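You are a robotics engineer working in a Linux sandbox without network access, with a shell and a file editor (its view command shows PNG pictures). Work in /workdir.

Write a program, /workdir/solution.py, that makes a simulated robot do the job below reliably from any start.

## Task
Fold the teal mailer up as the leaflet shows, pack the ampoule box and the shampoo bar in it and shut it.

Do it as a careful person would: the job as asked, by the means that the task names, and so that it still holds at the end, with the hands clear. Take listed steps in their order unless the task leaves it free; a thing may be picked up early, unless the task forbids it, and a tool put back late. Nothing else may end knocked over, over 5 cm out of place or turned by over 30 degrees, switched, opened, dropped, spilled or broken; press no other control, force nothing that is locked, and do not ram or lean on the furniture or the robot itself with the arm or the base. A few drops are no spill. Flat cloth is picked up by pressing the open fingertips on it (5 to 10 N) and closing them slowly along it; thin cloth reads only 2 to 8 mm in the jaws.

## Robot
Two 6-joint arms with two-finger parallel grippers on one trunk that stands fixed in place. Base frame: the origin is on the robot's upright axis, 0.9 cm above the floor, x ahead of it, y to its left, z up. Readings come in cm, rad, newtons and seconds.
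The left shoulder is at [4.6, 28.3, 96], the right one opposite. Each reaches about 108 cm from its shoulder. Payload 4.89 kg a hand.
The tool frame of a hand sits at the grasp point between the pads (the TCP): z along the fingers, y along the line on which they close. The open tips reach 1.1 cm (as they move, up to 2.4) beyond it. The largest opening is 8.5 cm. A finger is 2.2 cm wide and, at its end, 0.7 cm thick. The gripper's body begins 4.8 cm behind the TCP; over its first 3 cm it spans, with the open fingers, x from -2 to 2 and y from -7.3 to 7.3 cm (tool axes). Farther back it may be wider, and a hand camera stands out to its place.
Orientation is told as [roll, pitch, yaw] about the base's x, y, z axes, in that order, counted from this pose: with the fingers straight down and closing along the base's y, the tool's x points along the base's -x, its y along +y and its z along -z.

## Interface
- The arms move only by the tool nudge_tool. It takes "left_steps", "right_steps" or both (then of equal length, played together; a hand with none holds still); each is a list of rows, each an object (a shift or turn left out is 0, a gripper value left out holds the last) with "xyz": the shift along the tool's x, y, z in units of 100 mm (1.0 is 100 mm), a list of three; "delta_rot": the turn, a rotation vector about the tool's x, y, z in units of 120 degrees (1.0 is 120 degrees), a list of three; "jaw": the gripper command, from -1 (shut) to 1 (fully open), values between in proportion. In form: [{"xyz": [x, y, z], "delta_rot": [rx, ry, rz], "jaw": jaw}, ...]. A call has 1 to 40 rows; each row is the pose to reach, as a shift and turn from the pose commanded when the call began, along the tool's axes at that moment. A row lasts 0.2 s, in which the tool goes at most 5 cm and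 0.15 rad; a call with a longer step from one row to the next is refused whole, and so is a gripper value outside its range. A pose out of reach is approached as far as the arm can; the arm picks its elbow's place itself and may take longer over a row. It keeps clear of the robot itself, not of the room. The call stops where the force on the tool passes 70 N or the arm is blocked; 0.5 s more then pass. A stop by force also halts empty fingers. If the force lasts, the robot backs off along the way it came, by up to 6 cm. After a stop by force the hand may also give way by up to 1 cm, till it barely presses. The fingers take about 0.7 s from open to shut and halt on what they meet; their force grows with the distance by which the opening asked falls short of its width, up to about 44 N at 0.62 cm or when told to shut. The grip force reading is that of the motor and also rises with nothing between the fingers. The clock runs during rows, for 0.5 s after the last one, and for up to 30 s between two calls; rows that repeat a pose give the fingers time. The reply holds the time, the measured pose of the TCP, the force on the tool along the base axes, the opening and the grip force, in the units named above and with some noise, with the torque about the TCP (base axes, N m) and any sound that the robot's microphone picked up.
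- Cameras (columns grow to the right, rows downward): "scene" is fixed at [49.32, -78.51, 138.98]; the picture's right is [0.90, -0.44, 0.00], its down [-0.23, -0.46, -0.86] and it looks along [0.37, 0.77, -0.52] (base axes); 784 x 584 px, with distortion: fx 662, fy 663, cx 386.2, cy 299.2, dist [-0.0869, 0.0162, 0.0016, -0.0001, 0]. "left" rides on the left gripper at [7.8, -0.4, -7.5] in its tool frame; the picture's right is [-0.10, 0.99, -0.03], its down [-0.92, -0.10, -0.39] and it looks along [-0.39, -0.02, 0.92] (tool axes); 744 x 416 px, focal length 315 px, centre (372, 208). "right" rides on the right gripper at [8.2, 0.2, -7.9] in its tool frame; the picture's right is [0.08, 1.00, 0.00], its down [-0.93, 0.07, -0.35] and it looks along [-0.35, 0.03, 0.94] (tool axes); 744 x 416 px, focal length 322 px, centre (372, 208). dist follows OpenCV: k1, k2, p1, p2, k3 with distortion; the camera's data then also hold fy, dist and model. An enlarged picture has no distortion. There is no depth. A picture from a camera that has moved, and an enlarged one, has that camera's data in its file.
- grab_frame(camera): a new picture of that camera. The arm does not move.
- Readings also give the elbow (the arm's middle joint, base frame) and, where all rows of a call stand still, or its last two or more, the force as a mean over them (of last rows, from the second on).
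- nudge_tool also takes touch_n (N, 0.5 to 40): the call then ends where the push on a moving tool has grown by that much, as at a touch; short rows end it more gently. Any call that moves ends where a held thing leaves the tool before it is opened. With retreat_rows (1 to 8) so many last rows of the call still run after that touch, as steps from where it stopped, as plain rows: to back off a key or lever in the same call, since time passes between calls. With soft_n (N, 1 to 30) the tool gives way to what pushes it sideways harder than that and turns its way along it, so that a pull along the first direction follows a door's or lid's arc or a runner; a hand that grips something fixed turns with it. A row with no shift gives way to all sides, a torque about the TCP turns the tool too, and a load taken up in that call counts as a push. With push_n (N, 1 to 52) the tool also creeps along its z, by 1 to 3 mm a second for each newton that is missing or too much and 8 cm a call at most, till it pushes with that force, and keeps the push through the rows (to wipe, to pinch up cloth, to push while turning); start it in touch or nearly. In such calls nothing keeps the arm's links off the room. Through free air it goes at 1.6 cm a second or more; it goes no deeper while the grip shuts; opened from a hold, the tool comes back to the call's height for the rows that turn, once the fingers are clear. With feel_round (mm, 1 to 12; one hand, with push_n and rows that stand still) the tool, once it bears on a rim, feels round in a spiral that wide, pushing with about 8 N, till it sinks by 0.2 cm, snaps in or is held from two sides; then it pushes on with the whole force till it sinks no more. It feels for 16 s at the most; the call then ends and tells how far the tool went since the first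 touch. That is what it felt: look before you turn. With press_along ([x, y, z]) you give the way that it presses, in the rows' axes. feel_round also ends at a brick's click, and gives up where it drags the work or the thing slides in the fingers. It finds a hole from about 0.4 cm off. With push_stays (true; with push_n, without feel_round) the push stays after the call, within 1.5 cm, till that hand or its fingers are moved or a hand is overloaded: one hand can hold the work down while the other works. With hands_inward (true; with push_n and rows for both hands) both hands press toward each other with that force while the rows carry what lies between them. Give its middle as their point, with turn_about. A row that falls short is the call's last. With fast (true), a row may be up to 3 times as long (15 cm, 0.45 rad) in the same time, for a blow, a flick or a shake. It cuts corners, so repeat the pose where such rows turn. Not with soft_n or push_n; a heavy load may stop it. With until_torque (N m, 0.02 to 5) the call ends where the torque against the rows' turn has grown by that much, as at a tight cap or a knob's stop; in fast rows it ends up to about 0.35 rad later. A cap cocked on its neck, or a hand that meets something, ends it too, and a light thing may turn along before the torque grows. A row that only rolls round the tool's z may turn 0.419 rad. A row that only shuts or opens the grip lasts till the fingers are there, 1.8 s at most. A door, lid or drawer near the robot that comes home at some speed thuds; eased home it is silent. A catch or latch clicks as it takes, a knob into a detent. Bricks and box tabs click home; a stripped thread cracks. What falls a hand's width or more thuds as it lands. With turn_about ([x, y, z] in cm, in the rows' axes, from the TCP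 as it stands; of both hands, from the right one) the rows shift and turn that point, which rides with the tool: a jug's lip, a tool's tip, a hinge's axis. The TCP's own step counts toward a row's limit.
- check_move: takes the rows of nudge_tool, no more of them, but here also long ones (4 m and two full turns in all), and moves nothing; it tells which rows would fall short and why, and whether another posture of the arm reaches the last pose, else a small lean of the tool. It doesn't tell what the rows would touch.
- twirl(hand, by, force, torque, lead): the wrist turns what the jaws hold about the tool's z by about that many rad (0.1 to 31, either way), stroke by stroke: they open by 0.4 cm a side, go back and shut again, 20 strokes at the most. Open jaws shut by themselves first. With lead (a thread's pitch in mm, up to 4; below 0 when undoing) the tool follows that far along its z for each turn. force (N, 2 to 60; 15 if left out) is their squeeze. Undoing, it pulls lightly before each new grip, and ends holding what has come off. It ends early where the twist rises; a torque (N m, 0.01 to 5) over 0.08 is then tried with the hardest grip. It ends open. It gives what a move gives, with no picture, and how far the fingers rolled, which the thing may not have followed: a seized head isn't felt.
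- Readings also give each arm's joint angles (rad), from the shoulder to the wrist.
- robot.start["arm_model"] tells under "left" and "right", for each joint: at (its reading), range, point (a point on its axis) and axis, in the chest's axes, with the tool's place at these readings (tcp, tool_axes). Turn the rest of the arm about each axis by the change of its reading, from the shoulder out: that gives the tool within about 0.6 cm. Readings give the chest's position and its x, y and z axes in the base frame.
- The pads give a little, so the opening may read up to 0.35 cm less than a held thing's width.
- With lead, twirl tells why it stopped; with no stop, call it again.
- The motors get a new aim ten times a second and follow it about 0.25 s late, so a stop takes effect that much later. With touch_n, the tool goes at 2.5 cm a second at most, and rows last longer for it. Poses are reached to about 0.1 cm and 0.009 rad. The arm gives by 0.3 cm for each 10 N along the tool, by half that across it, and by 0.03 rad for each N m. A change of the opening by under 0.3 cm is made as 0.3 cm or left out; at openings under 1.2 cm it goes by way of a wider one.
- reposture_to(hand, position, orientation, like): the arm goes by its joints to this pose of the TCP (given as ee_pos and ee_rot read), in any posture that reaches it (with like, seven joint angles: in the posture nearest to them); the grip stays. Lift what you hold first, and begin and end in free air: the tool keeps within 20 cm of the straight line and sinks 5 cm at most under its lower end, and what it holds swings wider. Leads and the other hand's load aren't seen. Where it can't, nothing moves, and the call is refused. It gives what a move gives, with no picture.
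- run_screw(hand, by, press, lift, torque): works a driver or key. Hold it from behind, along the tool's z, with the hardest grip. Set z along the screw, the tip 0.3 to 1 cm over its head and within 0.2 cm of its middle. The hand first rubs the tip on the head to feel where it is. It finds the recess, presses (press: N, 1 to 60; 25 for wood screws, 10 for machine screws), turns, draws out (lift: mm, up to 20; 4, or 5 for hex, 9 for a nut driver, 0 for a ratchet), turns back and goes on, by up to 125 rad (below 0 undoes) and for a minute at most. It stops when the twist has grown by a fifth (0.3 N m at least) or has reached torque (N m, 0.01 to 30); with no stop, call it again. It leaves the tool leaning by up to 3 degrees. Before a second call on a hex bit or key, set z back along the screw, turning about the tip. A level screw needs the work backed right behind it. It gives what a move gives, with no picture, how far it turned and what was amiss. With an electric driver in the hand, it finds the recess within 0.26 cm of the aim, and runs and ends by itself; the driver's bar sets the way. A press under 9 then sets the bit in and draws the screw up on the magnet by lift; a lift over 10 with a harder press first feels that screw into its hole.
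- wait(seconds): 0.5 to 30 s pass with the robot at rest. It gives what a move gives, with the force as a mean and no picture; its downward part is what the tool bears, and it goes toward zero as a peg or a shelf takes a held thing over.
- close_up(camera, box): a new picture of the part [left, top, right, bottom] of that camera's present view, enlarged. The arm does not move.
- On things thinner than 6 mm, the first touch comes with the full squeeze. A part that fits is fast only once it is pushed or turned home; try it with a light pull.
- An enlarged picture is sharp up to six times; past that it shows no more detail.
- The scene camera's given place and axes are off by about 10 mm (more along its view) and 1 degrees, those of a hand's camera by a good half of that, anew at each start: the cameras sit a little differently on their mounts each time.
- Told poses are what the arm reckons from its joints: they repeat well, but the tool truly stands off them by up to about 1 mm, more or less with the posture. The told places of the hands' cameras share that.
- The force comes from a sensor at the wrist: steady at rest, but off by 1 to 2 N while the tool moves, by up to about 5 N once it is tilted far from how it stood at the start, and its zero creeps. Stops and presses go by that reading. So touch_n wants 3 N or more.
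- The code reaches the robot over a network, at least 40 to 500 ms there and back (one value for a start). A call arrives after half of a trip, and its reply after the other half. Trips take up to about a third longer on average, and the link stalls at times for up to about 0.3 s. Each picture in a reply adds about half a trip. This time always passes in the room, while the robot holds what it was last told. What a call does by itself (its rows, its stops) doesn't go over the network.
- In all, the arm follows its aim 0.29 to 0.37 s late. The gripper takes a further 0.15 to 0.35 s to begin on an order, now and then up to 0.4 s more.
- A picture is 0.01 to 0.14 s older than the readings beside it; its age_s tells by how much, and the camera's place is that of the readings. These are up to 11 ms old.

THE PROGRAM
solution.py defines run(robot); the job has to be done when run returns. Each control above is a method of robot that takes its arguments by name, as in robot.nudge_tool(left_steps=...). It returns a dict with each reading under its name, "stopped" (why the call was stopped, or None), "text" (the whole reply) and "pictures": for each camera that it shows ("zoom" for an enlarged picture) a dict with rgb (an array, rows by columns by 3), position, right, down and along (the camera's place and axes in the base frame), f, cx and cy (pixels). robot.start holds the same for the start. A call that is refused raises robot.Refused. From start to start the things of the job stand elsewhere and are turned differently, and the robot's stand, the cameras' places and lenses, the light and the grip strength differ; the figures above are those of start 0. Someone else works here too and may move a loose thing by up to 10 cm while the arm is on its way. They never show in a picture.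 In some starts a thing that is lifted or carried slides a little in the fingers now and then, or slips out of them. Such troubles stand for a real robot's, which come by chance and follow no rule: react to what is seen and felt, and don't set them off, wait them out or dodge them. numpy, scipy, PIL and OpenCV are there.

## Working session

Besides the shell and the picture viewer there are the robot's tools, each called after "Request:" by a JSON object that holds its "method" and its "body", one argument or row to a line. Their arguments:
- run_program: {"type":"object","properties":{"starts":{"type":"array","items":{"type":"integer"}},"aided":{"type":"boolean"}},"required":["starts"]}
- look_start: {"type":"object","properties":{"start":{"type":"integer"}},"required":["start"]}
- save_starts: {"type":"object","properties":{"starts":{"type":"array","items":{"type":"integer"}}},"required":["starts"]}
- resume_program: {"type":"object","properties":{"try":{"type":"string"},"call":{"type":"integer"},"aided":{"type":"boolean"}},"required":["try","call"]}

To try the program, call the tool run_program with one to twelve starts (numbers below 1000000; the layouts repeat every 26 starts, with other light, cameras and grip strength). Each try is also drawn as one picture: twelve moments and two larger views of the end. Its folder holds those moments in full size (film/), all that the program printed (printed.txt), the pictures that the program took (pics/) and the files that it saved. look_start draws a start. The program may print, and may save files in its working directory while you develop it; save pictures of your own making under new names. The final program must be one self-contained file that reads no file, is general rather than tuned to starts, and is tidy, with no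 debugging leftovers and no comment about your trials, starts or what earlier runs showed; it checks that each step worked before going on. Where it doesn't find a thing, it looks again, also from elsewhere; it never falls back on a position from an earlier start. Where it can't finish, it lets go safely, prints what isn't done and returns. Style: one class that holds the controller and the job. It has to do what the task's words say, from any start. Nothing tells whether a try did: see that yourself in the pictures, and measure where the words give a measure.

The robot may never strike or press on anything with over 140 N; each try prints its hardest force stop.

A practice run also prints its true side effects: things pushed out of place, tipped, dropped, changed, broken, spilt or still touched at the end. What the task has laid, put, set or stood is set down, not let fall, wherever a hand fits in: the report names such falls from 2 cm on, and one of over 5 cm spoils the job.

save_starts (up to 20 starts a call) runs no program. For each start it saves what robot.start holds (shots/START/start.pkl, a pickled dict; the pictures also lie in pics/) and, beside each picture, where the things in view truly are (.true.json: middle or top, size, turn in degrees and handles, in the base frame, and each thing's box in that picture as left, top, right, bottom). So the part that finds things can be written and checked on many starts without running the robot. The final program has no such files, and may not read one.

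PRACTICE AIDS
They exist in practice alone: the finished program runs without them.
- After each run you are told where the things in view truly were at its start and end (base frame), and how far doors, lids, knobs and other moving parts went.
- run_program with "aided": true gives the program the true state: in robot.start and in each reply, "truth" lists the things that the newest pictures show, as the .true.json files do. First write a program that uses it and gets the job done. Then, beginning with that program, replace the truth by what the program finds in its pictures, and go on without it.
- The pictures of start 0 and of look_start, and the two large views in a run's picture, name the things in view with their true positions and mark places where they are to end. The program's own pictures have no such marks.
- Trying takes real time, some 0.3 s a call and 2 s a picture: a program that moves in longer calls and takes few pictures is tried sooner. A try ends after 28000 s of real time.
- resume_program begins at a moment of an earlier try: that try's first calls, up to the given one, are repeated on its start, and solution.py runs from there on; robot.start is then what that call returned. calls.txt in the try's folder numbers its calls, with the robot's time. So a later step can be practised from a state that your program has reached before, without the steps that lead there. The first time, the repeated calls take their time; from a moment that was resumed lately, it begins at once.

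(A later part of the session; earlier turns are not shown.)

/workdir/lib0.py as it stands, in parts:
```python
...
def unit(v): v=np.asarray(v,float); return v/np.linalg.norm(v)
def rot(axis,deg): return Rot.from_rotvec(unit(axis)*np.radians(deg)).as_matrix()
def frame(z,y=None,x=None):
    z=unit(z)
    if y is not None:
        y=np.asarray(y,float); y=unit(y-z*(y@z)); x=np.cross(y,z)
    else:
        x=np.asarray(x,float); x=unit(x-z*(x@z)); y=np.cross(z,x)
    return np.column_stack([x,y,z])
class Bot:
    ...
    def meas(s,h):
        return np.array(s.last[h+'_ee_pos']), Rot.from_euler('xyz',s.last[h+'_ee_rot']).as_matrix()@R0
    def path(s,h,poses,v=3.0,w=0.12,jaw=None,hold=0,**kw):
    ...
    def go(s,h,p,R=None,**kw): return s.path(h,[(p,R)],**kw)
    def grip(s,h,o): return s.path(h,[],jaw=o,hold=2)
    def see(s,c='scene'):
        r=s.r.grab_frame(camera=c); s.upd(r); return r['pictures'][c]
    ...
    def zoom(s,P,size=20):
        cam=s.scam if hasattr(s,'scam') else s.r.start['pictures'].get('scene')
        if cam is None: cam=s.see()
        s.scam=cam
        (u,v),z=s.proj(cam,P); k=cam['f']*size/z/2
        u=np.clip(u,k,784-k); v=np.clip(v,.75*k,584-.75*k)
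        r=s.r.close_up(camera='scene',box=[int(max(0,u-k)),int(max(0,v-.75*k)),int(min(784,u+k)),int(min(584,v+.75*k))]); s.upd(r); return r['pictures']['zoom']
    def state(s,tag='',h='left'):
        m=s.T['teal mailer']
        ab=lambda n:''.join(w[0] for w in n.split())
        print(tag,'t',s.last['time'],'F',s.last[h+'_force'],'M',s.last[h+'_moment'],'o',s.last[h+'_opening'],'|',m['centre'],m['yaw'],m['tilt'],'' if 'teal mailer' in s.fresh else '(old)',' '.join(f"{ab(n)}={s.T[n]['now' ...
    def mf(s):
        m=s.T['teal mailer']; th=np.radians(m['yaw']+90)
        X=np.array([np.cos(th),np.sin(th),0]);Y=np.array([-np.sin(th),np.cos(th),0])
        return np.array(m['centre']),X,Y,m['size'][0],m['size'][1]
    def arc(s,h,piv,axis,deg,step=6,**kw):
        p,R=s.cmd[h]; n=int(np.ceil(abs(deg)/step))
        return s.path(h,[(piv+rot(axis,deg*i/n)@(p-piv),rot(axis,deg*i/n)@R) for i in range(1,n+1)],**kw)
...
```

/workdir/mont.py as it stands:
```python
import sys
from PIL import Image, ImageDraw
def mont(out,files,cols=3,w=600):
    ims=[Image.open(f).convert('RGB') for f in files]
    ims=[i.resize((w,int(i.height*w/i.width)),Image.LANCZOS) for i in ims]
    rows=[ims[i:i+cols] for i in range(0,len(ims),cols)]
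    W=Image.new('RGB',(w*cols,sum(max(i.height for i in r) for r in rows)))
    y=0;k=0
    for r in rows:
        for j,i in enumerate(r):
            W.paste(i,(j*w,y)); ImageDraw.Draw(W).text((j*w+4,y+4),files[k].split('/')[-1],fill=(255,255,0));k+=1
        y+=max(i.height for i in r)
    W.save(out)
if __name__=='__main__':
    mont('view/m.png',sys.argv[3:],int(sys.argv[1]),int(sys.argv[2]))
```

```bash
cd /workdir; cut -c1-170 runs/006_start4/printed.txt | head -14; python3 mont.py 3 500 $(ls runs/006_start4/pics/*.png | sed -n 4,6p)
```

```text
STOP stopped in row 11 (left hand): the force on the tool changed by as much as was asked; the 
touch t 8.2 F [0.1, -0.3, 0.6] M [0.05, -0.01, 0.01] o 8.53 | [74.2, 13.7, 78.0] -92.0 0  
[74.17 13.7  79.14]
press t 9.1 F [-0.2, -0.1, 2.2] M [-0.02, -0.01, -0.01] o 8.53 | [74.2, 13.7, 78.0] -92.0 0  
drag t 11.1 F [2.3, -1.1, 4.3] M [0.04, 0.1, -0.02] o 8.56 | [71.6, 15.2, 78.0] -89.0 0  
up t 12.7 F [0.4, 0.2, 0.1] M [-0.03, 0.05, -0.02] o 8.53 | [71.6, 15.2, 78.0] -89.0 0  
 t 16.6 F [-0.7, 2.4, 1.6] M [-0.26, 0.08, -0.26] o 3.0 | [71.6, 15.2, 78.0] -89.0 0  
[0.524, 1.187, 0.0, 2.058, 4.588, 2.098, -1.45]
in t 19.5 F [-3.3, 3.2, 2.7] M [-0.15, 0.31, -0.48] o 3.0 | [71.6, 15.2, 78.0] -89.0 0  
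lift t 20.4 F [-2.8, 3.3, 1.7] M [-0.13, 0.24, -0.5] o 3.05 | [71.6, 15.2, 78.1] -89.0 1  
lift t 21.4 F [-3.0, 3.3, 1.9] M [-0.12, 0.26, -0.51] o 3.05 | [71.6, 15.2, 78.3] -89.0 1  
lift t 22.4 F [-2.9, 3.6, 2.1] M [-0.14, 0.3, -0.55] o 3.05 | [71.6, 15.2, 78.5] -89.0 2  
lift t 23.3 F [-3.0, 3.3, 2.8] M [-0.15, 0.39, -0.51] o 3.05 | [71.6, 15.2, 78.8] -89.0 2  
lift t 24.3 F [-2.1, 3.5, 2.1] M [-0.14, 0.3, -0.52] o 3.05 | [71.6, 15.2, 79.2] -89.0 3  
```

View /workdir/view/m.png

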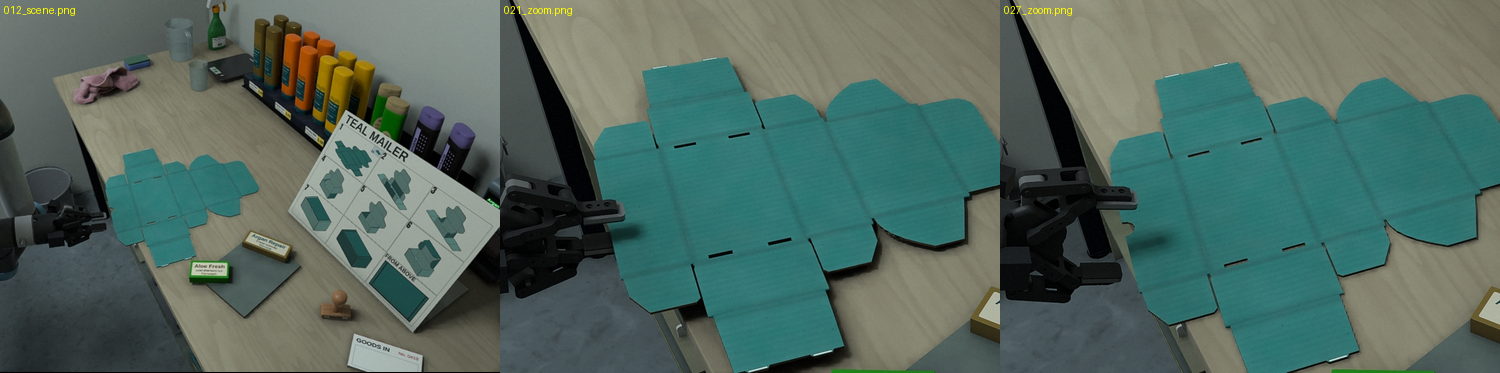

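```bash
cd /workdir; cat >> lib0.py <<'E'
import builtins
_log=open('log.txt','w')
def print(*a): builtins.print(*a,file=_log,flush=True)
E
cat lib0.py > solution.py; cat >> solution.py <<'E'
def run(robot):
    b=Bot(robot)
    c,X,Y,L,W=b.mf(); H=6.6
    b.go('right',[40,-45,105])
    b.go('left',c+Z*3,frame(-Z,y=Y))
    r=b.go('left',c+Z*0,v=.2,touch_n=3); b.state('touch')
    p,R=b.cmd['left']; print(p)
    b.path('left',[],hold=4,push_n=6); b.state('press'); b.cmd['left']=b.meas('left'); p,R=b.cmd['left']
    b.go('left',p-X*6+Y*3,R,v=.7,push_n=6); b.state('drag'); b.cmd['left']=b.meas('left'); p,R=b.cmd['left']
    b.go('left',p,rot(Z,12)@R,w=.03,push_n=6); b.state('turn'); b.cmd['left']=b.meas('left'); p,R=b.cmd['left']
    b.go('left',p+Z*10); b.state('up'); b.cmd['left']=b.meas('left')
    c,X,Y,L,W=b.mf()
    piv=c-X*W/2
    b.go('left',piv-X*(H+4)-Y*3+Z*10,frame(X-Z,y=Z),jaw=2); b.state()
    d=rot(Y,8)@X
    b.go('left',piv-X*(H+4)-Y*3+Z*.5,frame(d,y=Z)); b.see()
    print(b.last['left_joint angles'])
    b.go('left',piv-X*(H-1)-Y*3); b.state('in')
    b.grip('left',0); b.state('grip')
    b.go('left',piv-d*(H-1)-Y*3); b.state('aligned')
    for a in (12,10,15,15,30,20,20):
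        b.grip('left',0); b.state('grip')
        b.arc('left',piv,Y,a,hold=3); b.state('bent')
        b.grip('left',5); b.path('left',[],hold=3); b.state('free')
        b.zoom(c,50)
    b.r.wait(seconds=10); b.grip('left',8.5); b.state('later')
E
```

```text
(no output)
```

Request:
{"method": "run_program", "body": {
  "starts": [4],
  "aided": true
}}

```text
start 4: the program ran to its end; ended at 91 s after 50 calls; force stops 0; side effects: the hand isn't clear of order box; picture: runs/007_start4/film.png
truly, at the start (base frame, cm): teal mailer middle [74.2, 13.7, 78.0], turned -92.0 degrees; ampoule box middle [93.2, -12.1, 79.6], turned -48.0 degrees; teal mailer inside top [74.6, 13.6, 78.1], turned -92.0 degrees; shampoo bar middle [78.0, -14.4, 79.6], turned -22.0 degrees; teal mailer left front ear middle [66.1, 25.2, 78.0], turned to -0.0 degrees (shut 90.0, open 0.0); teal mailer left wall top middle [74.9, 29.8, 78.0], turned to 0.0 degrees (shut 90.0, open 0.0); teal mailer left inner wall middle [75.1, 33.4, 78.0], turned to 0.0 degrees (shut 90.0, open 0.0); teal mailer left outer wall middle [74.7, 26.1, 78.0], turned to -0.0 degrees (shut 90.0, open 0.0); teal mailer front wall middle [65.5, 14.0, 78.0], turned to 0.0 degrees (shut 90.0, open 0.0); teal mailer left back ear middle [83.3, 24.5, 78.0], turned to 0.0 degrees (shut 90.0, open 0.0); teal mailer back wall middle [82.9, 13.3, 78.0], turned to -0.0 degrees (shut 90.0, open 0.0); teal mailer left lid wing middle [91.9, 23.3, 78.0], turned to 0.0 degrees (shut 90.0, open 0.0); teal mailer right front ear middle [65.1, 2.8, 78.0], turned to -0.0 degrees (shut 90.0, open 0.0); teal mailer right outer wall middle [73.7, 1.2, 78.0], turned to -0.0 degrees (shut 90.0, open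 0.0); teal mailer lid middle [91.5, 12.9, 78.0], turned to -0.0 degrees (shut 90.0, open 0.0); teal mailer right back ear middle [82.3, 2.1, 78.0], turned to 0.0 degrees (shut 90.0, open 0.0)
truly, at the end (base frame, cm): teal mailer middle [73.4, 15.8, 78.0], turned -92.0 degrees; ampoule box middle [93.2, -12.1, 79.6], turned -48.0 degrees; teal mailer inside top [73.8, 15.8, 78.1], turned -92.0 degrees; shampoo bar middle [78.0, -14.4, 79.6], turned -22.0 degrees; teal mailer front wall middle [64.8, 16.2, 78.9], turned to 15.8 degrees (shut 90.0, open 0.0); teal mailer right front ear middle [64.4, 5.0, 78.8], turned to 0.0 degrees (shut 90.0, open 0.0); teal mailer right outer wall middle [72.8, 3.3, 78.0], turned to 0.0 degrees (shut 90.0, open 0.0); teal mailer right wall top middle [72.7, -0.3, 78.0], turned to -0.0 degrees (shut 90.0, open 0.0); teal mailer left front ear middle [65.4, 27.3, 78.8], turned to 0.0 degrees (shut 90.0, open 0.0); teal mailer back wall middle [82.1, 15.4, 78.0], turned to -0.0 degrees (shut 90.0, open 0.0); teal mailer right back ear middle [81.5, 4.3, 78.0], turned to 0.0 degrees (shut 90.0, open 0.0); teal mailer left outer wall middle [73.9, 28.3, 78.0], turned to 0.0 degrees (shut 90.0, open 0.0); teal mailer right inner wall middle [72.5, -3.9, 78.0], turned to -0.0 degrees (shut 90.0, open 0.0); teal mailer left wall top middle [74.1, 31.9, 78.0], turned to -0.0 degrees (shut 90.0, open 0.0); teal mailer left back ear middle [82.4, 26.6, 78.0], turned to 0.0 degrees (shut 90.0, open 0.0); teal mailer lid middle [90.7, 15.1, 78.0], turned to 0.0 degrees (shut 90.0, open 0.0)
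truly, parts that move: teal mailer left front ear turns from 90 (shut) to 0 (open) degrees: -0 at the start, -0 to -0 on the way, 0 at the end; teal mailer left wall top turns from 90 (shut) to 0 (open) degrees: 0 at the start, 0 to 0 on the way, -0 at the end; teal mailer left inner wall turns from 90 (shut) to 0 (open) degrees: 0 at the start, 0 to 0 on the way, -0 at the end; teal mailer left outer wall turns from 90 (shut) to 0 (open) degrees: -0 at the start, -0 to 0.2 on the way, 0 at the end; teal mailer front wall turns from 90 (shut) to 0 (open) degrees: 0 at the start, 0 to 36.2 on the way, 15.8 at the end; teal mailer left back ear turns from 90 (shut) to 0 (open) degrees: 0 at the start, 0 to 0 on the way, 0 at the end; teal mailer back wall turns from 90 (shut) to 0 (open) degrees: -0 at the start, -0 to 1.4 on the way, -0 at the end; teal mailer left lid wing turns from 90 (shut) to 0 (open) degrees: 0 at the start, 0 to 0 on the way, 0 at the end
```

```bash
cd /workdir; d=$(ls -d runs/* | tail -1); ls $d; cut -c1-200 $d/log.txt
```

```text
calls.txt
film
film.png
log.txt
pics
printed.txt
solution.py
STOP stopped in row 11 (left hand): the force on the tool changed by as much as was asked; the 
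touch t 8.2 F [0.1, -0.3, 0.6] M [0.05, -0.01, 0.01] o 8.53 | [74.2, 13.7, 78.0] -92.0 0  
[74.17 13.7  79.14]
press t 9.7 F [-1.8, 0.4, 6.4] M [0.08, 0.04, 0.02] o 8.56 | [74.2, 13.7, 78.0] -92.0 0  
drag t 12.5 F [3.0, -0.9, 5.8] M [-0.01, 0.17, -0.01] o 8.56 | [69.6, 15.9, 78.0] -94.0 0  
turn t 14.7 F [-0.8, 1.2, 4.4] M [0.03, 0.0, -0.12] o 8.56 | [69.6, 15.9, 78.0] -93.0 0  
up t 16.2 F [-0.3, -0.5, -0.5] M [0.08, -0.05, -0.01] o 8.53 | [69.6, 15.9, 78.0] -93.0 0  
 t 20.2 F [-1.8, 1.7, 1.5] M [-0.16, -0.04, -0.18] o 1.97 | [69.6, 15.9, 78.0] -93.0 0  
[0.473, 1.218, 0.0, 2.135, 4.76, 1.988, -1.503]
in t 25.3 F [-2.5, 3.4, 3.1] M [-0.09, 0.4, -0.49] o 1.97 | [69.6, 15.9, 78.0] -93.0 0  
grip t 26.9 F [-1.5, 3.5, 13.3] M [-0.05, -0.33, -0.5] o 0.41 | [69.6, 15.9, 78.0] -93.0 0  fw=4.5
aligned t 28.0 F [-2.6, 3.1, 3.5] M [-0.07, 0.23, -0.49] o 0.27 | [69.5, 15.9, 78.0] -93.0 0  fw=7.6
grip t 29.1 F [-2.6, 3.5, 3.1] M [-0.06, 0.2, -0.49] o 0.27 | [69.5, 15.9, 78.0] -93.0 0  fw=7.5
bent t 30.9 F [-2.2, 3.3, 4.2] M [-0.12, -0.14, -0.44] o 0.32 | [69.6, 15.8, 78.1] -93.0 1  bw=1.4 fw=17.5
free t 34.2 F [-2.6, 2.8, 2.1] M [-0.14, 0.17, -0.38] o 5.0 | [69.7, 15.8, 78.0] -93.0 0  fw=5.0
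grip t 36.3 F [-1.9, 2.9, 4.2] M [-0.11, -0.19, -0.42] o 0.27 | [70.0, 15.8, 78.0] -93.0 0  fw=18.6
bent t 38.1 F [-2.6, 3.4, 4.2] M [-0.19, -0.3, -0.4] o 0.27 | [70.0, 15.9, 78.0] -93.0 0  fw=28.4
free t 41.2 F [-2.2, 2.5, 2.6] M [-0.18, 0.17, -0.33] o 5.05 | [70.4, 15.8, 78.0] -93.0 0  fw=11.1
grip t 43.1 F [-1.5, 2.4, 4.0] M [-0.2, -0.41, -0.3] o 0.41 | [70.9, 15.9, 78.0] -93.0 0  fw=26.0
bent t 45.0 F [-0.8, 1.4, 5.9] M [-0.25, -0.55, -0.26] o 0.57 | [71.0, 15.9, 78.0] -93.0 0  fw=36.2
free t 48.6 F [-1.6, 1.8, 1.9] M [-0.19, 0.02, -0.19] o 4.97 | [71.9, 15.8, 78.0] -93.0 0  fw=15.9
grip t 50.7 F [-1.7, 1.8, 1.8] M [-0.18, 0.0, -0.18] o 0.0 | [73.4, 15.8, 78.0] -92.0 0  fw=15.8
bent t 52.8 F [-1.5, 1.4, 1.0] M [-0.18, -0.14, -0.11] o 0.0 | [73.4, 15.8, 78.0] -92.0 0  fw=15.8
free t 56.0 F [-1.5, 1.2, 1.0] M [-0.15, -0.13, -0.1] o 5.05 | [73.4, 15.8, 78.0] -92.0 0  fw=15.8
grip t 57.8 F [-1.4, 1.3, 1.1] M [-0.17, -0.1, -0.1] o 0.0 | [73.4, 15.8, 78.0] -92.0 0  fw=15.8
bent t 60.2 F [0.3, -0.4, 0.5] M [0.05, 0.03, 0.0] o 0.0 | [73.4, 15.8, 78.0] -92.0 0  fw=15.8
free t 63.5 F [0.2, -0.2, 0.4] M [0.03, 0.02, 0.0] o 5.0 | [73.4, 15.8, 78.0] -92.0 0  fw=15.8
grip t 65.4 F [-0.1, -0.1, 0.4] M [0.02, -0.01, 0.0] o 0.0 | [73.4, 15.8, 78.0] -92.0 0  fw=15.8
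bent t 67.6 F [0.5, -0.9, -0.5] M [0.13, 0.1, -0.06] o 0.0 | [73.4, 15.8, 78.0] -92.0 0  fw=15.8
free t 70.9 F [0.8, -0.9, -0.7] M [0.12, 0.15, -0.05] o 4.97 | [73.4, 15.8, 78.0] -92.0 0  fw=15.8
grip t 73.0 F [1.0, -0.9, -0.8] M [0.12, 0.18, -0.05] o 0.0 | [73.4, 15.8, 78.0] -92.0 0  fw=15.8
bent t 75.2 F [1.9, -1.2, -0.4] M [0.15, 0.25, -0.12] o 0.0 | [73.4, 15.8, 78.0] -92.0 0  fw=15.8
free t 78.5 F [1.9, -1.3, -0.6] M [0.15, 0.26, -0.13] o 5.05 | [73.4, 15.8, 78.0] -92.0 0  fw=15.8
later t 90.9 F [1.9, -1.2, -0.3] M [0.14, 0.24, -0.12] o 8.53 | [73.4, 15.8, 78.0] -92.0 0  fw=15.8
```

```bash
cd /workdir; grep -n "48.6\|50.7" runs/007_start4/calls.txt; cat lib0.py > solution.py; cat >> solution.py <<'E'
def run(robot):
    b=Bot(robot)
    c,X,Y,L,W=b.mf(); H=6.6
    piv=c-X*W/2
    zr=unit(-Z+Y*.7)
    Rr=frame(zr,y=X); 
    from_=b.cmd['right'][1]
    if Rr[:,0]@Z<0: Rr=Rr@rot([0,0,1],180)
    def hold(x):
        tip=c+X*x-Y*5
        b.path('right',[(tip+Z*12-zr*2.4,Rr),(tip+Z*1.6-zr*2.4,Rr)],jaw=0,w=.14); b.cmd['right']=b.meas('right')
        b.go('right',tip-zr*2.4-Z*.3,v=.15,touch_n=8); b.go('right',b.cmd['right'][0]-Z*.5); b.state('held','right')
    hold(1.0)
    def pose(a,r=5.3):
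        u=rot(Y,a)@-X; n=rot(Y,a)@Z
        tilt=np.clip(a-60,10,70) if a>70 else 10
        d=rot(Y,tilt)@X
        R=frame(d,y=Z)
        corners=[R@np.array([0,sy*.75,2.4]) for sy in(-1,1)]
        k=max(corners,key=lambda v:v@n)
        return piv+u*r-n*.14-k+Y*5,R
    p,R=b.cmd['left']; b.go('left',p-X*5); b.grip('left',0)
    p,R=pose(10); b.go('left',p-X*4,R); b.cmd['left']=b.meas('left')
    p,R=pose(17); b.go('left',p-Z*.4,R); b.state('under')
    cur=17
    def to(a):
        nonlocal cur
        r=b.path('left',[pose(x) for x in np.linspace(cur,a,int(abs(a-cur)/5)+2)[1:]],hold=3); cur=a
    for a in (45,60,75,90,90,105,120,135,150,165,175):
        if a==120:
            b.go('right',b.meas('right')[0]+Z*4); hold(7)
        to(a); b.state('bent %d'%a)
        if a in(90,150): b.zoom(c,50)
        back=max(17,a*.35)
        to(back); b.state('   free')
    b.r.wait(seconds=20); to(cur); b.state('later')
E
```

```text
27:27 48.6 s nudge_tool
29:29 50.7 s nudge_tool
```

Request:
{"method": "resume_program", "body": {
  "try": "007_start4",
  "call": 27,
  "aided": true
}}

```text
start 4: the program ran to its end; ended at 191 s after 39 calls; force stops 0; side effects: order box is still touched; order box back is still touched; picture: runs/008_start4/film.png
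truly, at the start (base frame, cm): teal mailer middle [74.2, 13.7, 78.0], turned -92.0 degrees; ampoule box middle [93.2, -12.1, 79.6], turned -48.0 degrees; teal mailer inside top [74.6, 13.6, 78.1], turned -92.0 degrees; shampoo bar middle [78.0, -14.4, 79.6], turned -22.0 degrees; teal mailer left front ear middle [66.1, 25.2, 78.0], turned to -0.0 degrees (shut 90.0, open 0.0); teal mailer left wall top middle [74.9, 29.8, 78.0], turned to 0.0 degrees (shut 90.0, open 0.0); teal mailer left inner wall middle [75.1, 33.4, 78.0], turned to 0.0 degrees (shut 90.0, open 0.0); teal mailer left outer wall middle [74.7, 26.1, 78.0], turned to -0.0 degrees (shut 90.0, open 0.0); teal mailer front wall middle [65.5, 14.0, 78.0], turned to 0.0 degrees (shut 90.0, open 0.0); teal mailer left back ear middle [83.3, 24.5, 78.0], turned to 0.0 degrees (shut 90.0, open 0.0); teal mailer back wall middle [82.9, 13.3, 78.0], turned to -0.0 degrees (shut 90.0, open 0.0); teal mailer left lid wing middle [91.9, 23.3, 78.0], turned to 0.0 degrees (shut 90.0, open 0.0); teal mailer right front ear middle [65.1, 2.8, 78.0], turned to -0.0 degrees (shut 90.0, open 0.0); teal mailer right outer wall middle [73.7, 1.2, 78.0], turned to -0.0 degrees (shut 90.0, open 0.0); teal mailer lid middle [91.5, 12.9, 78.0], turned to -0.0 degrees (shut 90.0, open 0.0); teal mailer right back ear middle [82.3, 2.1, 78.0], turned to 0.0 degrees (shut 90.0, open 0.0)
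truly, at the end (base frame, cm): teal mailer middle [76.0, 16.3, 78.0], turned -117.0 degrees; ampoule box middle [93.2, -12.1, 79.6], turned -48.0 degrees; teal mailer inside top [76.3, 16.1, 78.1], turned -117.0 degrees; shampoo bar middle [78.0, -14.4, 79.6], turned -22.0 degrees; teal mailer back wall middle [83.8, 12.3, 78.0], turned to 0.0 degrees (shut 90.0, open 0.0); teal mailer right back ear middle [78.6, 2.4, 78.0], turned to 1.1 degrees (shut 90.0, open 0.0); teal mailer front wall middle [70.3, 19.2, 81.1], turned to 73.2 degrees (shut 90.0, open 0.0); teal mailer right outer wall middle [70.3, 5.2, 78.0], turned to 0.0 degrees (shut 90.0, open 0.0); teal mailer right front ear middle [65.3, 9.2, 81.0], turned to -0.1 degrees (shut 90.0, open 0.0); teal mailer right lid wing middle [86.7, -0.8, 78.0], turned to 0.8 degrees (shut 90.0, open 0.0); teal mailer lid middle [91.4, 8.5, 78.0], turned to 0.0 degrees (shut 90.0, open 0.0); teal mailer left front ear middle [75.4, 29.1, 81.0], turned to -0.1 degrees (shut 90.0, open 0.0); teal mailer left back ear middle [88.7, 22.4, 78.0], turned to 0.1 degrees (shut 90.0, open 0.0); teal mailer left outer wall middle [81.6, 27.4, 78.0], turned to 0.0 degrees (shut 90.0, open 0.0); teal mailer left lid wing middle [96.1, 17.8, 78.0], turned to 0.5 degrees (shut 90.0, open 0.0); teal mailer tuck flap middle [98.7, 4.8, 78.0], turned to 0.0 degrees (shut 90.0, open 0.0)
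truly, parts that move: teal mailer left front ear turns from 90 (shut) to 0 (open) degrees: -0 at the start, -0.1 to -0 on the way, -0.1 at the end; teal mailer left wall top turns from 90 (shut) to 0 (open) degrees: 0 at the start, 0 to 0.1 on the way, 0 at the end; teal mailer left inner wall turns from 90 (shut) to 0 (open) degrees: 0 at the start, 0 to 0 on the way, -0 at the end; teal mailer left outer wall turns from 90 (shut) to 0 (open) degrees: -0 at the start, -0 to 0.5 on the way, 0 at the end; teal mailer front wall turns from 90 (shut) to 0 (open) degrees: 0 at the start, 0 to 134.2 on the way, 73.2 at the end; teal mailer left back ear turns from 90 (shut) to 0 (open) degrees: 0 at the start, 0 to 0.1 on the way, 0.1 at the end; teal mailer back wall turns from 90 (shut) to 0 (open) degrees: -0 at the start, -0 to 2.8 on the way, 0 at the end; teal mailer left lid wing turns from 90 (shut) to 0 (open) degrees: 0 at the start, 0 to 0.5 on the way, 0.5 at the end
```

```bash
cd /workdir; d=$(ls -d runs/* | tail -1); cut -c1-200 $d/log.txt
```

```text
STOP stopped in row 11 (right hand): the force on the tool changed by as much as was asked; the
held t 58.4 F [-1.9, -0.4, 9.5] M [-0.02, 0.01, 0.05] o 0.0 | [71.9, 15.8, 78.0] -93.0 0  fw=15.9
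NOTE ['left hand out of reach, approached as far as the arm can: row 6 (row 6: joint 4 at its end (1 is at the shoulder); short by 1.2 cm and 0.087 rad)']
SHORT [ 0.03240036 -1.05005861  0.49938793]
under t 64.7 F [-8.1, 3.1, 4.4] M [-0.11, 0.26, -0.48] o 0.0 | [71.9, 15.8, 78.0] -93.0 0  fw=17.9
bent 45 t 67.3 F [-5.1, 5.5, -0.1] M [-0.11, 0.36, -0.54] o 0.0 | [72.1, 15.9, 78.2] -94.0 1  fw=40.0 rbe=1.0 row=1.1
   free t 69.8 F [-2.8, 2.4, 5.9] M [-0.1, 0.34, -0.49] o 0.0 | [72.0, 15.9, 78.0] -93.0 0  fw=21.0 rbe=1.1 row=0.7
bent 60 t 73.0 F [-5.5, 5.0, 0.4] M [-0.09, 0.28, -0.36] o 0.0 | [72.2, 15.9, 78.0] -94.0 0  fw=54.1 rbe=1.1 row=0.7
   free t 76.0 F [-1.9, 3.7, 2.9] M [-0.12, 0.37, -0.53] o 0.0 | [72.2, 15.9, 78.0] -94.0 0  fw=25.1 rbe=1.1 row=0.7
bent 75 t 79.5 F [-5.8, 5.7, 0.3] M [-0.14, 0.28, -0.51] o 0.0 | [72.4, 15.9, 78.0] -96.0 0  fw=65.0 rbe=1.1 row=0.7
   free t 82.9 F [-2.4, 3.4, 2.9] M [-0.1, 0.36, -0.49] o 0.0 | [72.4, 15.9, 78.0] -96.0 0  fw=31.4 rbe=1.1 row=0.7
bent 90 t 86.9 F [-4.3, 3.6, -0.4] M [-0.16, 0.14, -0.34] o 0.0 | [72.9, 15.9, 78.0] -99.0 0  fw=73.5 rbe=1.1
   free t 90.9 F [-3.3, 3.3, 3.2] M [-0.09, 0.38, -0.47] o 0.0 | [72.8, 15.9, 78.0] -98.0 0  fw=37.0 rbe=1.1 rlw=0.8 row=0.8
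bent 90 t 94.7 F [-4.0, 3.0, -0.5] M [-0.16, 0.11, -0.3] o 0.0 | [73.1, 15.9, 78.0] -100.0 0  fw=71.5 rbe=1.1 rlw=0.8
   free t 98.5 F [-2.4, 3.2, 2.6] M [-0.09, 0.31, -0.46] o 0.0 | [73.0, 15.9, 78.0] -100.0 0  fw=38.1 rbe=1.1 rlw=0.8
bent 105 t 102.9 F [-4.9, 2.9, 1.5] M [-0.19, -0.04, -0.23] o 0.0 | [73.7, 15.8, 78.0] -104.0 0  fw=77.4 rbe=1.1 rlw=0.8
   free t 107.1 F [-2.6, 3.3, 2.7] M [-0.07, 0.34, -0.46] o 0.0 | [73.7, 15.8, 78.0] -104.0 0  fw=40.9 rbe=1.1 rlw=0.8
STOP stopped in row 12 (right hand): the force on the tool changed by as much as was asked; the
held t 114.5 F [0.2, 2.0, 8.9] M [0.05, 0.0, 0.04] o 0.0 | [73.6, 15.8, 78.0] -104.0 0  fw=40.9 rbe=1.1 rlw=0.8
bent 120 t 119.3 F [-4.4, 1.9, 1.4] M [-0.22, -0.12, -0.15] o 0.0 | [74.1, 15.9, 78.2] -107.0 3  bw=2.8 fw=82.4 rbe=1.1 rlw=0.8
   free t 123.8 F [-2.8, 3.3, 2.7] M [-0.09, 0.33, -0.48] o 0.0 | [74.1, 15.9, 78.0] -107.0 0  fw=43.8 rbe=1.1 rlw=0.8
bent 135 t 129.0 F [-4.5, 0.8, 1.8] M [-0.09, -0.15, -0.06] o 0.0 | [74.5, 16.1, 78.0] -109.0 0  fw=93.8 rbe=1.1 rlw=0.8
   free t 134.0 F [-2.6, 3.9, 2.1] M [-0.12, 0.26, -0.57] o 0.0 | [74.5, 16.1, 78.0] -109.0 0  fw=49.0 rbe=1.1 rlw=0.8
bent 150 t 139.6 F [-4.9, 0.1, 4.2] M [-0.06, -0.12, -0.05] o 0.0 | [74.5, 16.1, 78.0] -110.0 0  fw=107.2 rbe=1.1 rlw=0.8
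   free t 145.1 F [-2.5, 4.0, 2.8] M [-0.1, 0.35, -0.58] o 0.0 | [74.5, 16.1, 78.0] -110.0 0  fw=56.2 rbe=1.1 rlw=0.8
bent 165 t 151.0 F [-4.5, -0.2, 4.7] M [-0.2, -0.03, -0.12] o 0.0 | [75.2, 16.2, 78.0] -113.0 0  fw=132.5 rbe=1.1 rlw=0.8
   free t 156.8 F [-2.7, 4.0, 2.8] M [-0.11, 0.35, -0.59] o 0.0 | [75.3, 16.2, 78.0] -113.0 0  fw=68.3 rbe=1.1 rlw=0.8
bent 175 t 162.9 F [-3.5, 1.8, 10.1] M [-0.13, -0.1, -0.04] o 0.0 | [75.9, 16.3, 78.0] -116.0 0  fw=134.2 rbe=1.1 rlw=0.8
   free t 168.9 F [-2.3, 3.5, 2.6] M [-0.11, 0.33, -0.51] o 0.0 | [76.0, 16.3, 78.0] -117.0 0  fw=73.2 rbe=1.1 rlw=0.8
later t 191.1 F [-2.5, 3.9, 2.3] M [-0.11, 0.29, -0.57] o 0.0 | [76.0, 16.3, 78.0] -117.0 0  fw=73.2 rbe=1.1 rlw=0.8
```

```bash
cd /workdir; tail -2 runs/008_start4/calls.txt; cat lib0.py > solution.py; cat >> solution.py <<'E'
def run(robot):
    b=Bot(robot)
    c,X,Y,L,W=b.mf(); H=6.6
    piv=c-X*W/2
    b.go('right',b.meas('right')[0]+Z*5); b.cmd['right']=b.meas('right')
    zr=unit(-Z+Y*.7)
    Rr=frame(zr,y=X); 
    if Rr[:,0]@Z<0: Rr=Rr@rot([0,0,1],180)
    tip=c+X*11-Y*1
    b.path('right',[(tip+Z*6-zr*1.1,Rr),(tip+Z*1.6-zr*1.1,Rr)],jaw=8.5,w=.14); b.cmd['right']=b.meas('right')
    b.go('right',tip-zr*1.1-Z*.3,v=.15,touch_n=8); b.go('right',b.cmd['right'][0]-Z*.8); b.state('held','right')
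    def pose(a,r=5.3):
        u=rot(Y,a)@-X; n=rot(Y,a)@Z
        tilt=np.clip(a-60,25,70) 
        d=rot(Y,tilt)@X
        R=frame(d,y=Z)
        corners=[R@np.array([0,sy*.75,2.4]) for sy in(-1,1)]
        k=max(corners,key=lambda v:v@n)
        return piv+u*r-n*.14-k+Y*1,R
    p,R=b.cmd['left']; b.go('left',p-X*5)
    p,R=pose(60); b.go('left',p-X*4,R); b.cmd['left']=b.meas('left')
    cur=60
    def to(a):
        nonlocal cur
        r=b.path('left',[pose(x) for x in np.linspace(cur,a,int(abs(a-cur)/7)+2)[1:]],hold=2); cur=a
    for a,t in ((130,0),(130,0),(130,0),(130,5),(130,30),(130,30),(140,0),(150,0),(160,0),(170,0),(178,0)):
        to(a); b.state('bent %d %d'%(a,t))
        if t: b.last=robot.wait(seconds=t); b.state('   waited')
        if a in(150,170): b.zoom(c,35)
        to(60); b.state('   free')
    b.r.wait(seconds=30); to(cur); b.state('later')
E
```

```text
65 189.5 s wait
66 191.1 s nudge_tool
```

Request:
{"method": "resume_program", "body": {
  "try": "008_start4",
  "call": 66,
  "aided": true
}}

```text
start 4: the program ran to its end; ended at 386 s after 36 calls; force stops 0; side effects: order box is still touched; order box lid is still touched; picture: runs/009_start4/film.png
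truly, at the start (base frame, cm): teal mailer middle [74.2, 13.7, 78.0], turned -92.0 degrees; ampoule box middle [93.2, -12.1, 79.6], turned -48.0 degrees; teal mailer inside top [74.6, 13.6, 78.1], turned -92.0 degrees; shampoo bar middle [78.0, -14.4, 79.6], turned -22.0 degrees; teal mailer left front ear middle [66.1, 25.2, 78.0], turned to -0.0 degrees (shut 90.0, open 0.0); teal mailer left wall top middle [74.9, 29.8, 78.0], turned to 0.0 degrees (shut 90.0, open 0.0); teal mailer left inner wall middle [75.1, 33.4, 78.0], turned to 0.0 degrees (shut 90.0, open 0.0); teal mailer left outer wall middle [74.7, 26.1, 78.0], turned to -0.0 degrees (shut 90.0, open 0.0); teal mailer front wall middle [65.5, 14.0, 78.0], turned to 0.0 degrees (shut 90.0, open 0.0); teal mailer left back ear middle [83.3, 24.5, 78.0], turned to 0.0 degrees (shut 90.0, open 0.0); teal mailer back wall middle [82.9, 13.3, 78.0], turned to -0.0 degrees (shut 90.0, open 0.0); teal mailer left lid wing middle [91.9, 23.3, 78.0], turned to 0.0 degrees (shut 90.0, open 0.0); teal mailer right front ear middle [65.1, 2.8, 78.0], turned to -0.0 degrees (shut 90.0, open 0.0); teal mailer right outer wall middle [73.7, 1.2, 78.0], turned to -0.0 degrees (shut 90.0, open 0.0); teal mailer lid middle [91.5, 12.9, 78.0], turned to -0.0 degrees (shut 90.0, open 0.0); teal mailer right back ear middle [82.3, 2.1, 78.0], turned to 0.0 degrees (shut 90.0, open 0.0)
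truly, at the end (base frame, cm): teal mailer middle [78.7, 15.2, 78.0], turned -119.0 degrees; ampoule box middle [93.2, -12.1, 79.6], turned -48.0 degrees; teal mailer inside top [79.1, 15.0, 78.1], turned -119.0 degrees; shampoo bar middle [78.0, -14.4, 79.6], turned -22.0 degrees; teal mailer back wall middle [86.4, 10.9, 78.0], turned to -0.0 degrees (shut 90.0, open 0.0); teal mailer front wall middle [73.9, 17.9, 81.3], turned to 88.0 degrees (shut 90.0, open 0.0); teal mailer lid middle [93.8, 6.7, 78.0], turned to 0.0 degrees (shut 90.0, open 0.0); teal mailer right back ear middle [80.8, 1.2, 78.0], turned to 1.0 degrees (shut 90.0, open 0.0); teal mailer right lid wing middle [88.7, -2.4, 78.0], turned to 0.7 degrees (shut 90.0, open 0.0); teal mailer left back ear middle [91.7, 20.7, 78.0], turned to 0.2 degrees (shut 90.0, open 0.0); teal mailer left front ear middle [78.3, 27.9, 81.1], turned to -27.9 degrees (shut 90.0, open 0.0); teal mailer right front ear middle [67.6, 8.9, 81.1], turned to -27.9 degrees (shut 90.0, open 0.0); teal mailer right outer wall middle [72.6, 4.3, 78.0], turned to 0.1 degrees (shut 90.0, open 0.0); teal mailer left lid wing middle [98.9, 15.9, 78.0], turned to 0.4 degrees (shut 90.0, open 0.0); teal mailer left outer wall middle [84.8, 26.1, 78.0], turned to 0.2 degrees (shut 90.0, open 0.0); teal mailer right wall top middle [70.8, 1.1, 78.0], turned to 0.1 degrees (shut 90.0, open 0.0)
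truly, parts that move: teal mailer left front ear turns from 90 (shut) to 0 (open) degrees: -0 at the start, -50.5 to -0 on the way, -27.9 at the end; teal mailer left wall top turns from 90 (shut) to 0 (open) degrees: 0 at the start, 0 to 0.1 on the way, 0 at the end; teal mailer left inner wall turns from 90 (shut) to 0 (open) degrees: 0 at the start, 0 to 0 on the way, -0 at the end; teal mailer left outer wall turns from 90 (shut) to 0 (open) degrees: -0 at the start, -0 to 0.5 on the way, 0.2 at the end; teal mailer front wall turns from 90 (shut) to 0 (open) degrees: 0 at the start, 0 to 153.6 on the way, 88 at the end; teal mailer left back ear turns from 90 (shut) to 0 (open) degrees: 0 at the start, 0 to 0.2 on the way, 0.2 at the end; teal mailer back wall turns from 90 (shut) to 0 (open) degrees: -0 at the start, -0 to 2.8 on the way, -0 at the end; teal mailer left lid wing turns from 90 (shut) to 0 (open) degrees: 0 at the start, 0 to 0.5 on the way, 0.4 at the end
```

```bash
cd /workdir; d=$(ls -d runs/* | tail -1); cut -c1-200 $d/log.txt
```

```text
STOP stopped in row 12 (right hand): the force on the tool changed by as much as was asked; the
held t 197.9 F [0.9, -0.4, 12.6] M [-0.08, 0.2, 0.06] o 8.56 | [75.9, 16.3, 78.0] -117.0 0  fw=73.2 rbe=1.1 rlw=0.8
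NOTE ['left hand out of reach, approached as far as the arm can: row 2 (row 2: joint 4 at its end (1 is at the shoulder); short by 1.4 cm and 0.0 rad)']
SHORT [ 1.14503262 -0.6399525   0.06      ]
bent 130 0 t 204.4 F [-2.2, 2.9, 0.6] M [-0.09, -0.03, -0.03] o 0.0 | [75.9, 16.3, 78.1] -117.0 1  bw=1.1 fw=128.5 rbe=1.1 rlw=0.8
   free t 207.8 F [-1.8, 2.2, 1.7] M [-0.06, 0.1, -0.18] o 0.0 | [75.9, 16.3, 78.0] -117.0 0  fw=73.4 rbe=1.1 rlw=0.8
bent 130 0 t 211.1 F [-1.9, 2.2, 1.5] M [-0.01, 0.02, -0.04] o 0.0 | [76.0, 16.3, 78.1] -117.0 2  bw=1.6 fw=128.0 rbe=1.1 rlw=0.8
   free t 214.5 F [-1.6, 2.5, 1.7] M [-0.07, 0.12, -0.25] o 0.0 | [76.0, 16.3, 78.0] -117.0 0  fw=73.4 rbe=1.1 rlw=0.8
bent 130 0 t 217.8 F [-1.9, 1.8, 0.7] M [0.01, -0.04, -0.01] o 0.0 | [76.0, 16.3, 78.1] -117.0 1  bw=1.4 fw=127.8 rbe=1.1 rlw=0.8
   free t 221.2 F [-1.0, 1.9, 1.6] M [-0.03, 0.15, -0.2] o 0.0 | [76.0, 16.3, 78.0] -117.0 0  fw=73.4 rbe=1.1 rlw=0.8
bent 130 5 t 224.6 F [-2.1, 1.4, 0.9] M [0.03, -0.08, -0.01] o 0.0 | [76.0, 16.3, 78.1] -117.0 1  bw=1.3 fw=128.3 rbe=1.1 rlw=0.8
   waited t 230.1 F [-2.6, 1.2, 0.9] M [-0.01, -0.08, -0.03] o 0.0 | [76.0, 16.3, 78.1] -117.0 1  bw=1.3 fw=128.3 rbe=1.1 rlw=0.8
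   free t 233.5 F [-1.1, 2.0, 1.5] M [-0.05, 0.11, -0.19] o 0.0 | [76.0, 16.3, 78.0] -117.0 0  fw=73.7 rbe=1.1 rlw=0.8
bent 130 30 t 236.8 F [-2.0, 2.0, 1.7] M [-0.03, 0.01, -0.04] o 0.0 | [76.0, 16.3, 78.1] -117.0 1  bw=1.1 fw=127.6 rbe=1.1 rlw=0.8
   waited t 267.4 F [-2.2, 1.3, 1.5] M [-0.03, 0.01, -0.04] o 0.0 | [76.0, 16.3, 78.1] -117.0 1  bw=1.1 fw=127.6 rbe=1.1 rlw=0.8
   free t 270.8 F [-0.8, 2.1, 1.0] M [-0.1, 0.07, -0.24] o 0.0 | [76.0, 16.3, 78.0] -117.0 0  fw=73.7 rbe=1.1 rlw=0.8
bent 130 30 t 274.1 F [-2.0, 1.7, 1.3] M [0.03, 0.02, -0.02] o 0.0 | [76.0, 16.3, 78.1] -117.0 1  bw=1.2 fw=127.2 rbe=1.1 rlw=0.8
   waited t 304.7 F [-2.0, 1.1, 1.2] M [0.02, 0.03, 0.01] o 0.0 | [76.0, 16.3, 78.1] -117.0 1  bw=1.2 fw=127.2 rbe=1.1 rlw=0.8
   free t 308.1 F [-1.4, 1.6, 1.4] M [-0.02, 0.08, -0.11] o 0.0 | [76.0, 16.3, 78.0] -117.0 0  fw=73.7 rbe=1.0 rlw=0.8
bent 140 0 t 311.6 F [-4.2, 3.5, 1.3] M [-0.02, -0.03, 0.0] o 0.0 | [76.0, 16.3, 78.1] -117.0 1  bw=1.0 fw=136.2 lfe=-1.8 rbe=1.0 rfe=-1.8 rlw=0.8
   free t 315.2 F [-1.1, 1.9, 0.8] M [-0.09, 0.04, -0.2] o 0.0 | [76.0, 16.3, 78.0] -117.0 0  fw=76.5 lfe=-1.3 rbe=1.0 rfe=-1.3 rlw=0.8
bent 150 0 t 320.2 F [-8.6, 5.6, 9.4] M [-0.01, -0.04, -0.03] o 0.0 | [76.1, 16.3, 78.0] -117.0 0  fw=141.7 lfe=-8.7 rbe=1.0 rfe=-8.7 rlw=0.7
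   free t 325.4 F [-1.4, 3.2, 1.0] M [-0.14, 0.04, -0.31] o 0.0 | [76.1, 16.3, 78.0] -117.0 0  fw=80.4 lfe=-1.1 rbe=1.0 rfe=-1.1 rlw=0.7
bent 160 0 t 329.6 F [-10.1, 6.1, 9.4] M [0.02, -0.03, -0.06] o 0.0 | [77.5, 15.6, 78.0] -118.0 0  fw=145.6 lfe=-23.1 rbe=1.1 rfe=-23.1 rlw=0.7
   free t 333.7 F [-1.0, 2.1, 1.1] M [-0.08, 0.09, -0.22] o 0.0 | [77.5, 15.6, 78.0] -118.0 0  fw=82.7 lfe=-8.2 rbe=1.1 rfe=-8.2 rlw=0.7
bent 170 0 t 338.1 F [-13.2, 7.6, 13.5] M [-0.02, 0.08, -0.11] o 0.0 | [78.3, 15.3, 78.0] -119.0 0  fw=148.4 lfe=-31.4 rbe=1.1 rfe=-31.4 rlw=0.7
   free t 342.6 F [-1.4, 1.8, 1.2] M [-0.06, 0.07, -0.16] o 0.0 | [78.3, 15.3, 78.0] -119.0 0  fw=85.2 lfe=-13.7 rbe=1.1 rfe=-13.7 rlw=0.7
bent 178 0 t 348.3 F [-11.5, 6.3, 18.2] M [-0.16, 0.06, -0.15] o 0.0 | [78.7, 15.2, 78.0] -119.0 0  fw=153.6 lfe=-50.5 rbe=1.1 rfe=-50.5 rlw=0.7
   free t 354.1 F [-1.7, 2.5, 1.3] M [-0.11, 0.05, -0.22] o 0.0 | [78.7, 15.2, 78.0] -119.0 0  fw=88.0 lfe=-28.0 rbe=1.1 rfe=-28.0 rlw=0.7
later t 386.0 F [-1.7, 2.7, 1.2] M [-0.12, 0.03, -0.24] o 0.0 | [78.7, 15.2, 78.0] -119.0 0  fw=88.0 lfe=-27.9 rbe=1.0 rfe=-27.9 rlw=0.7
```

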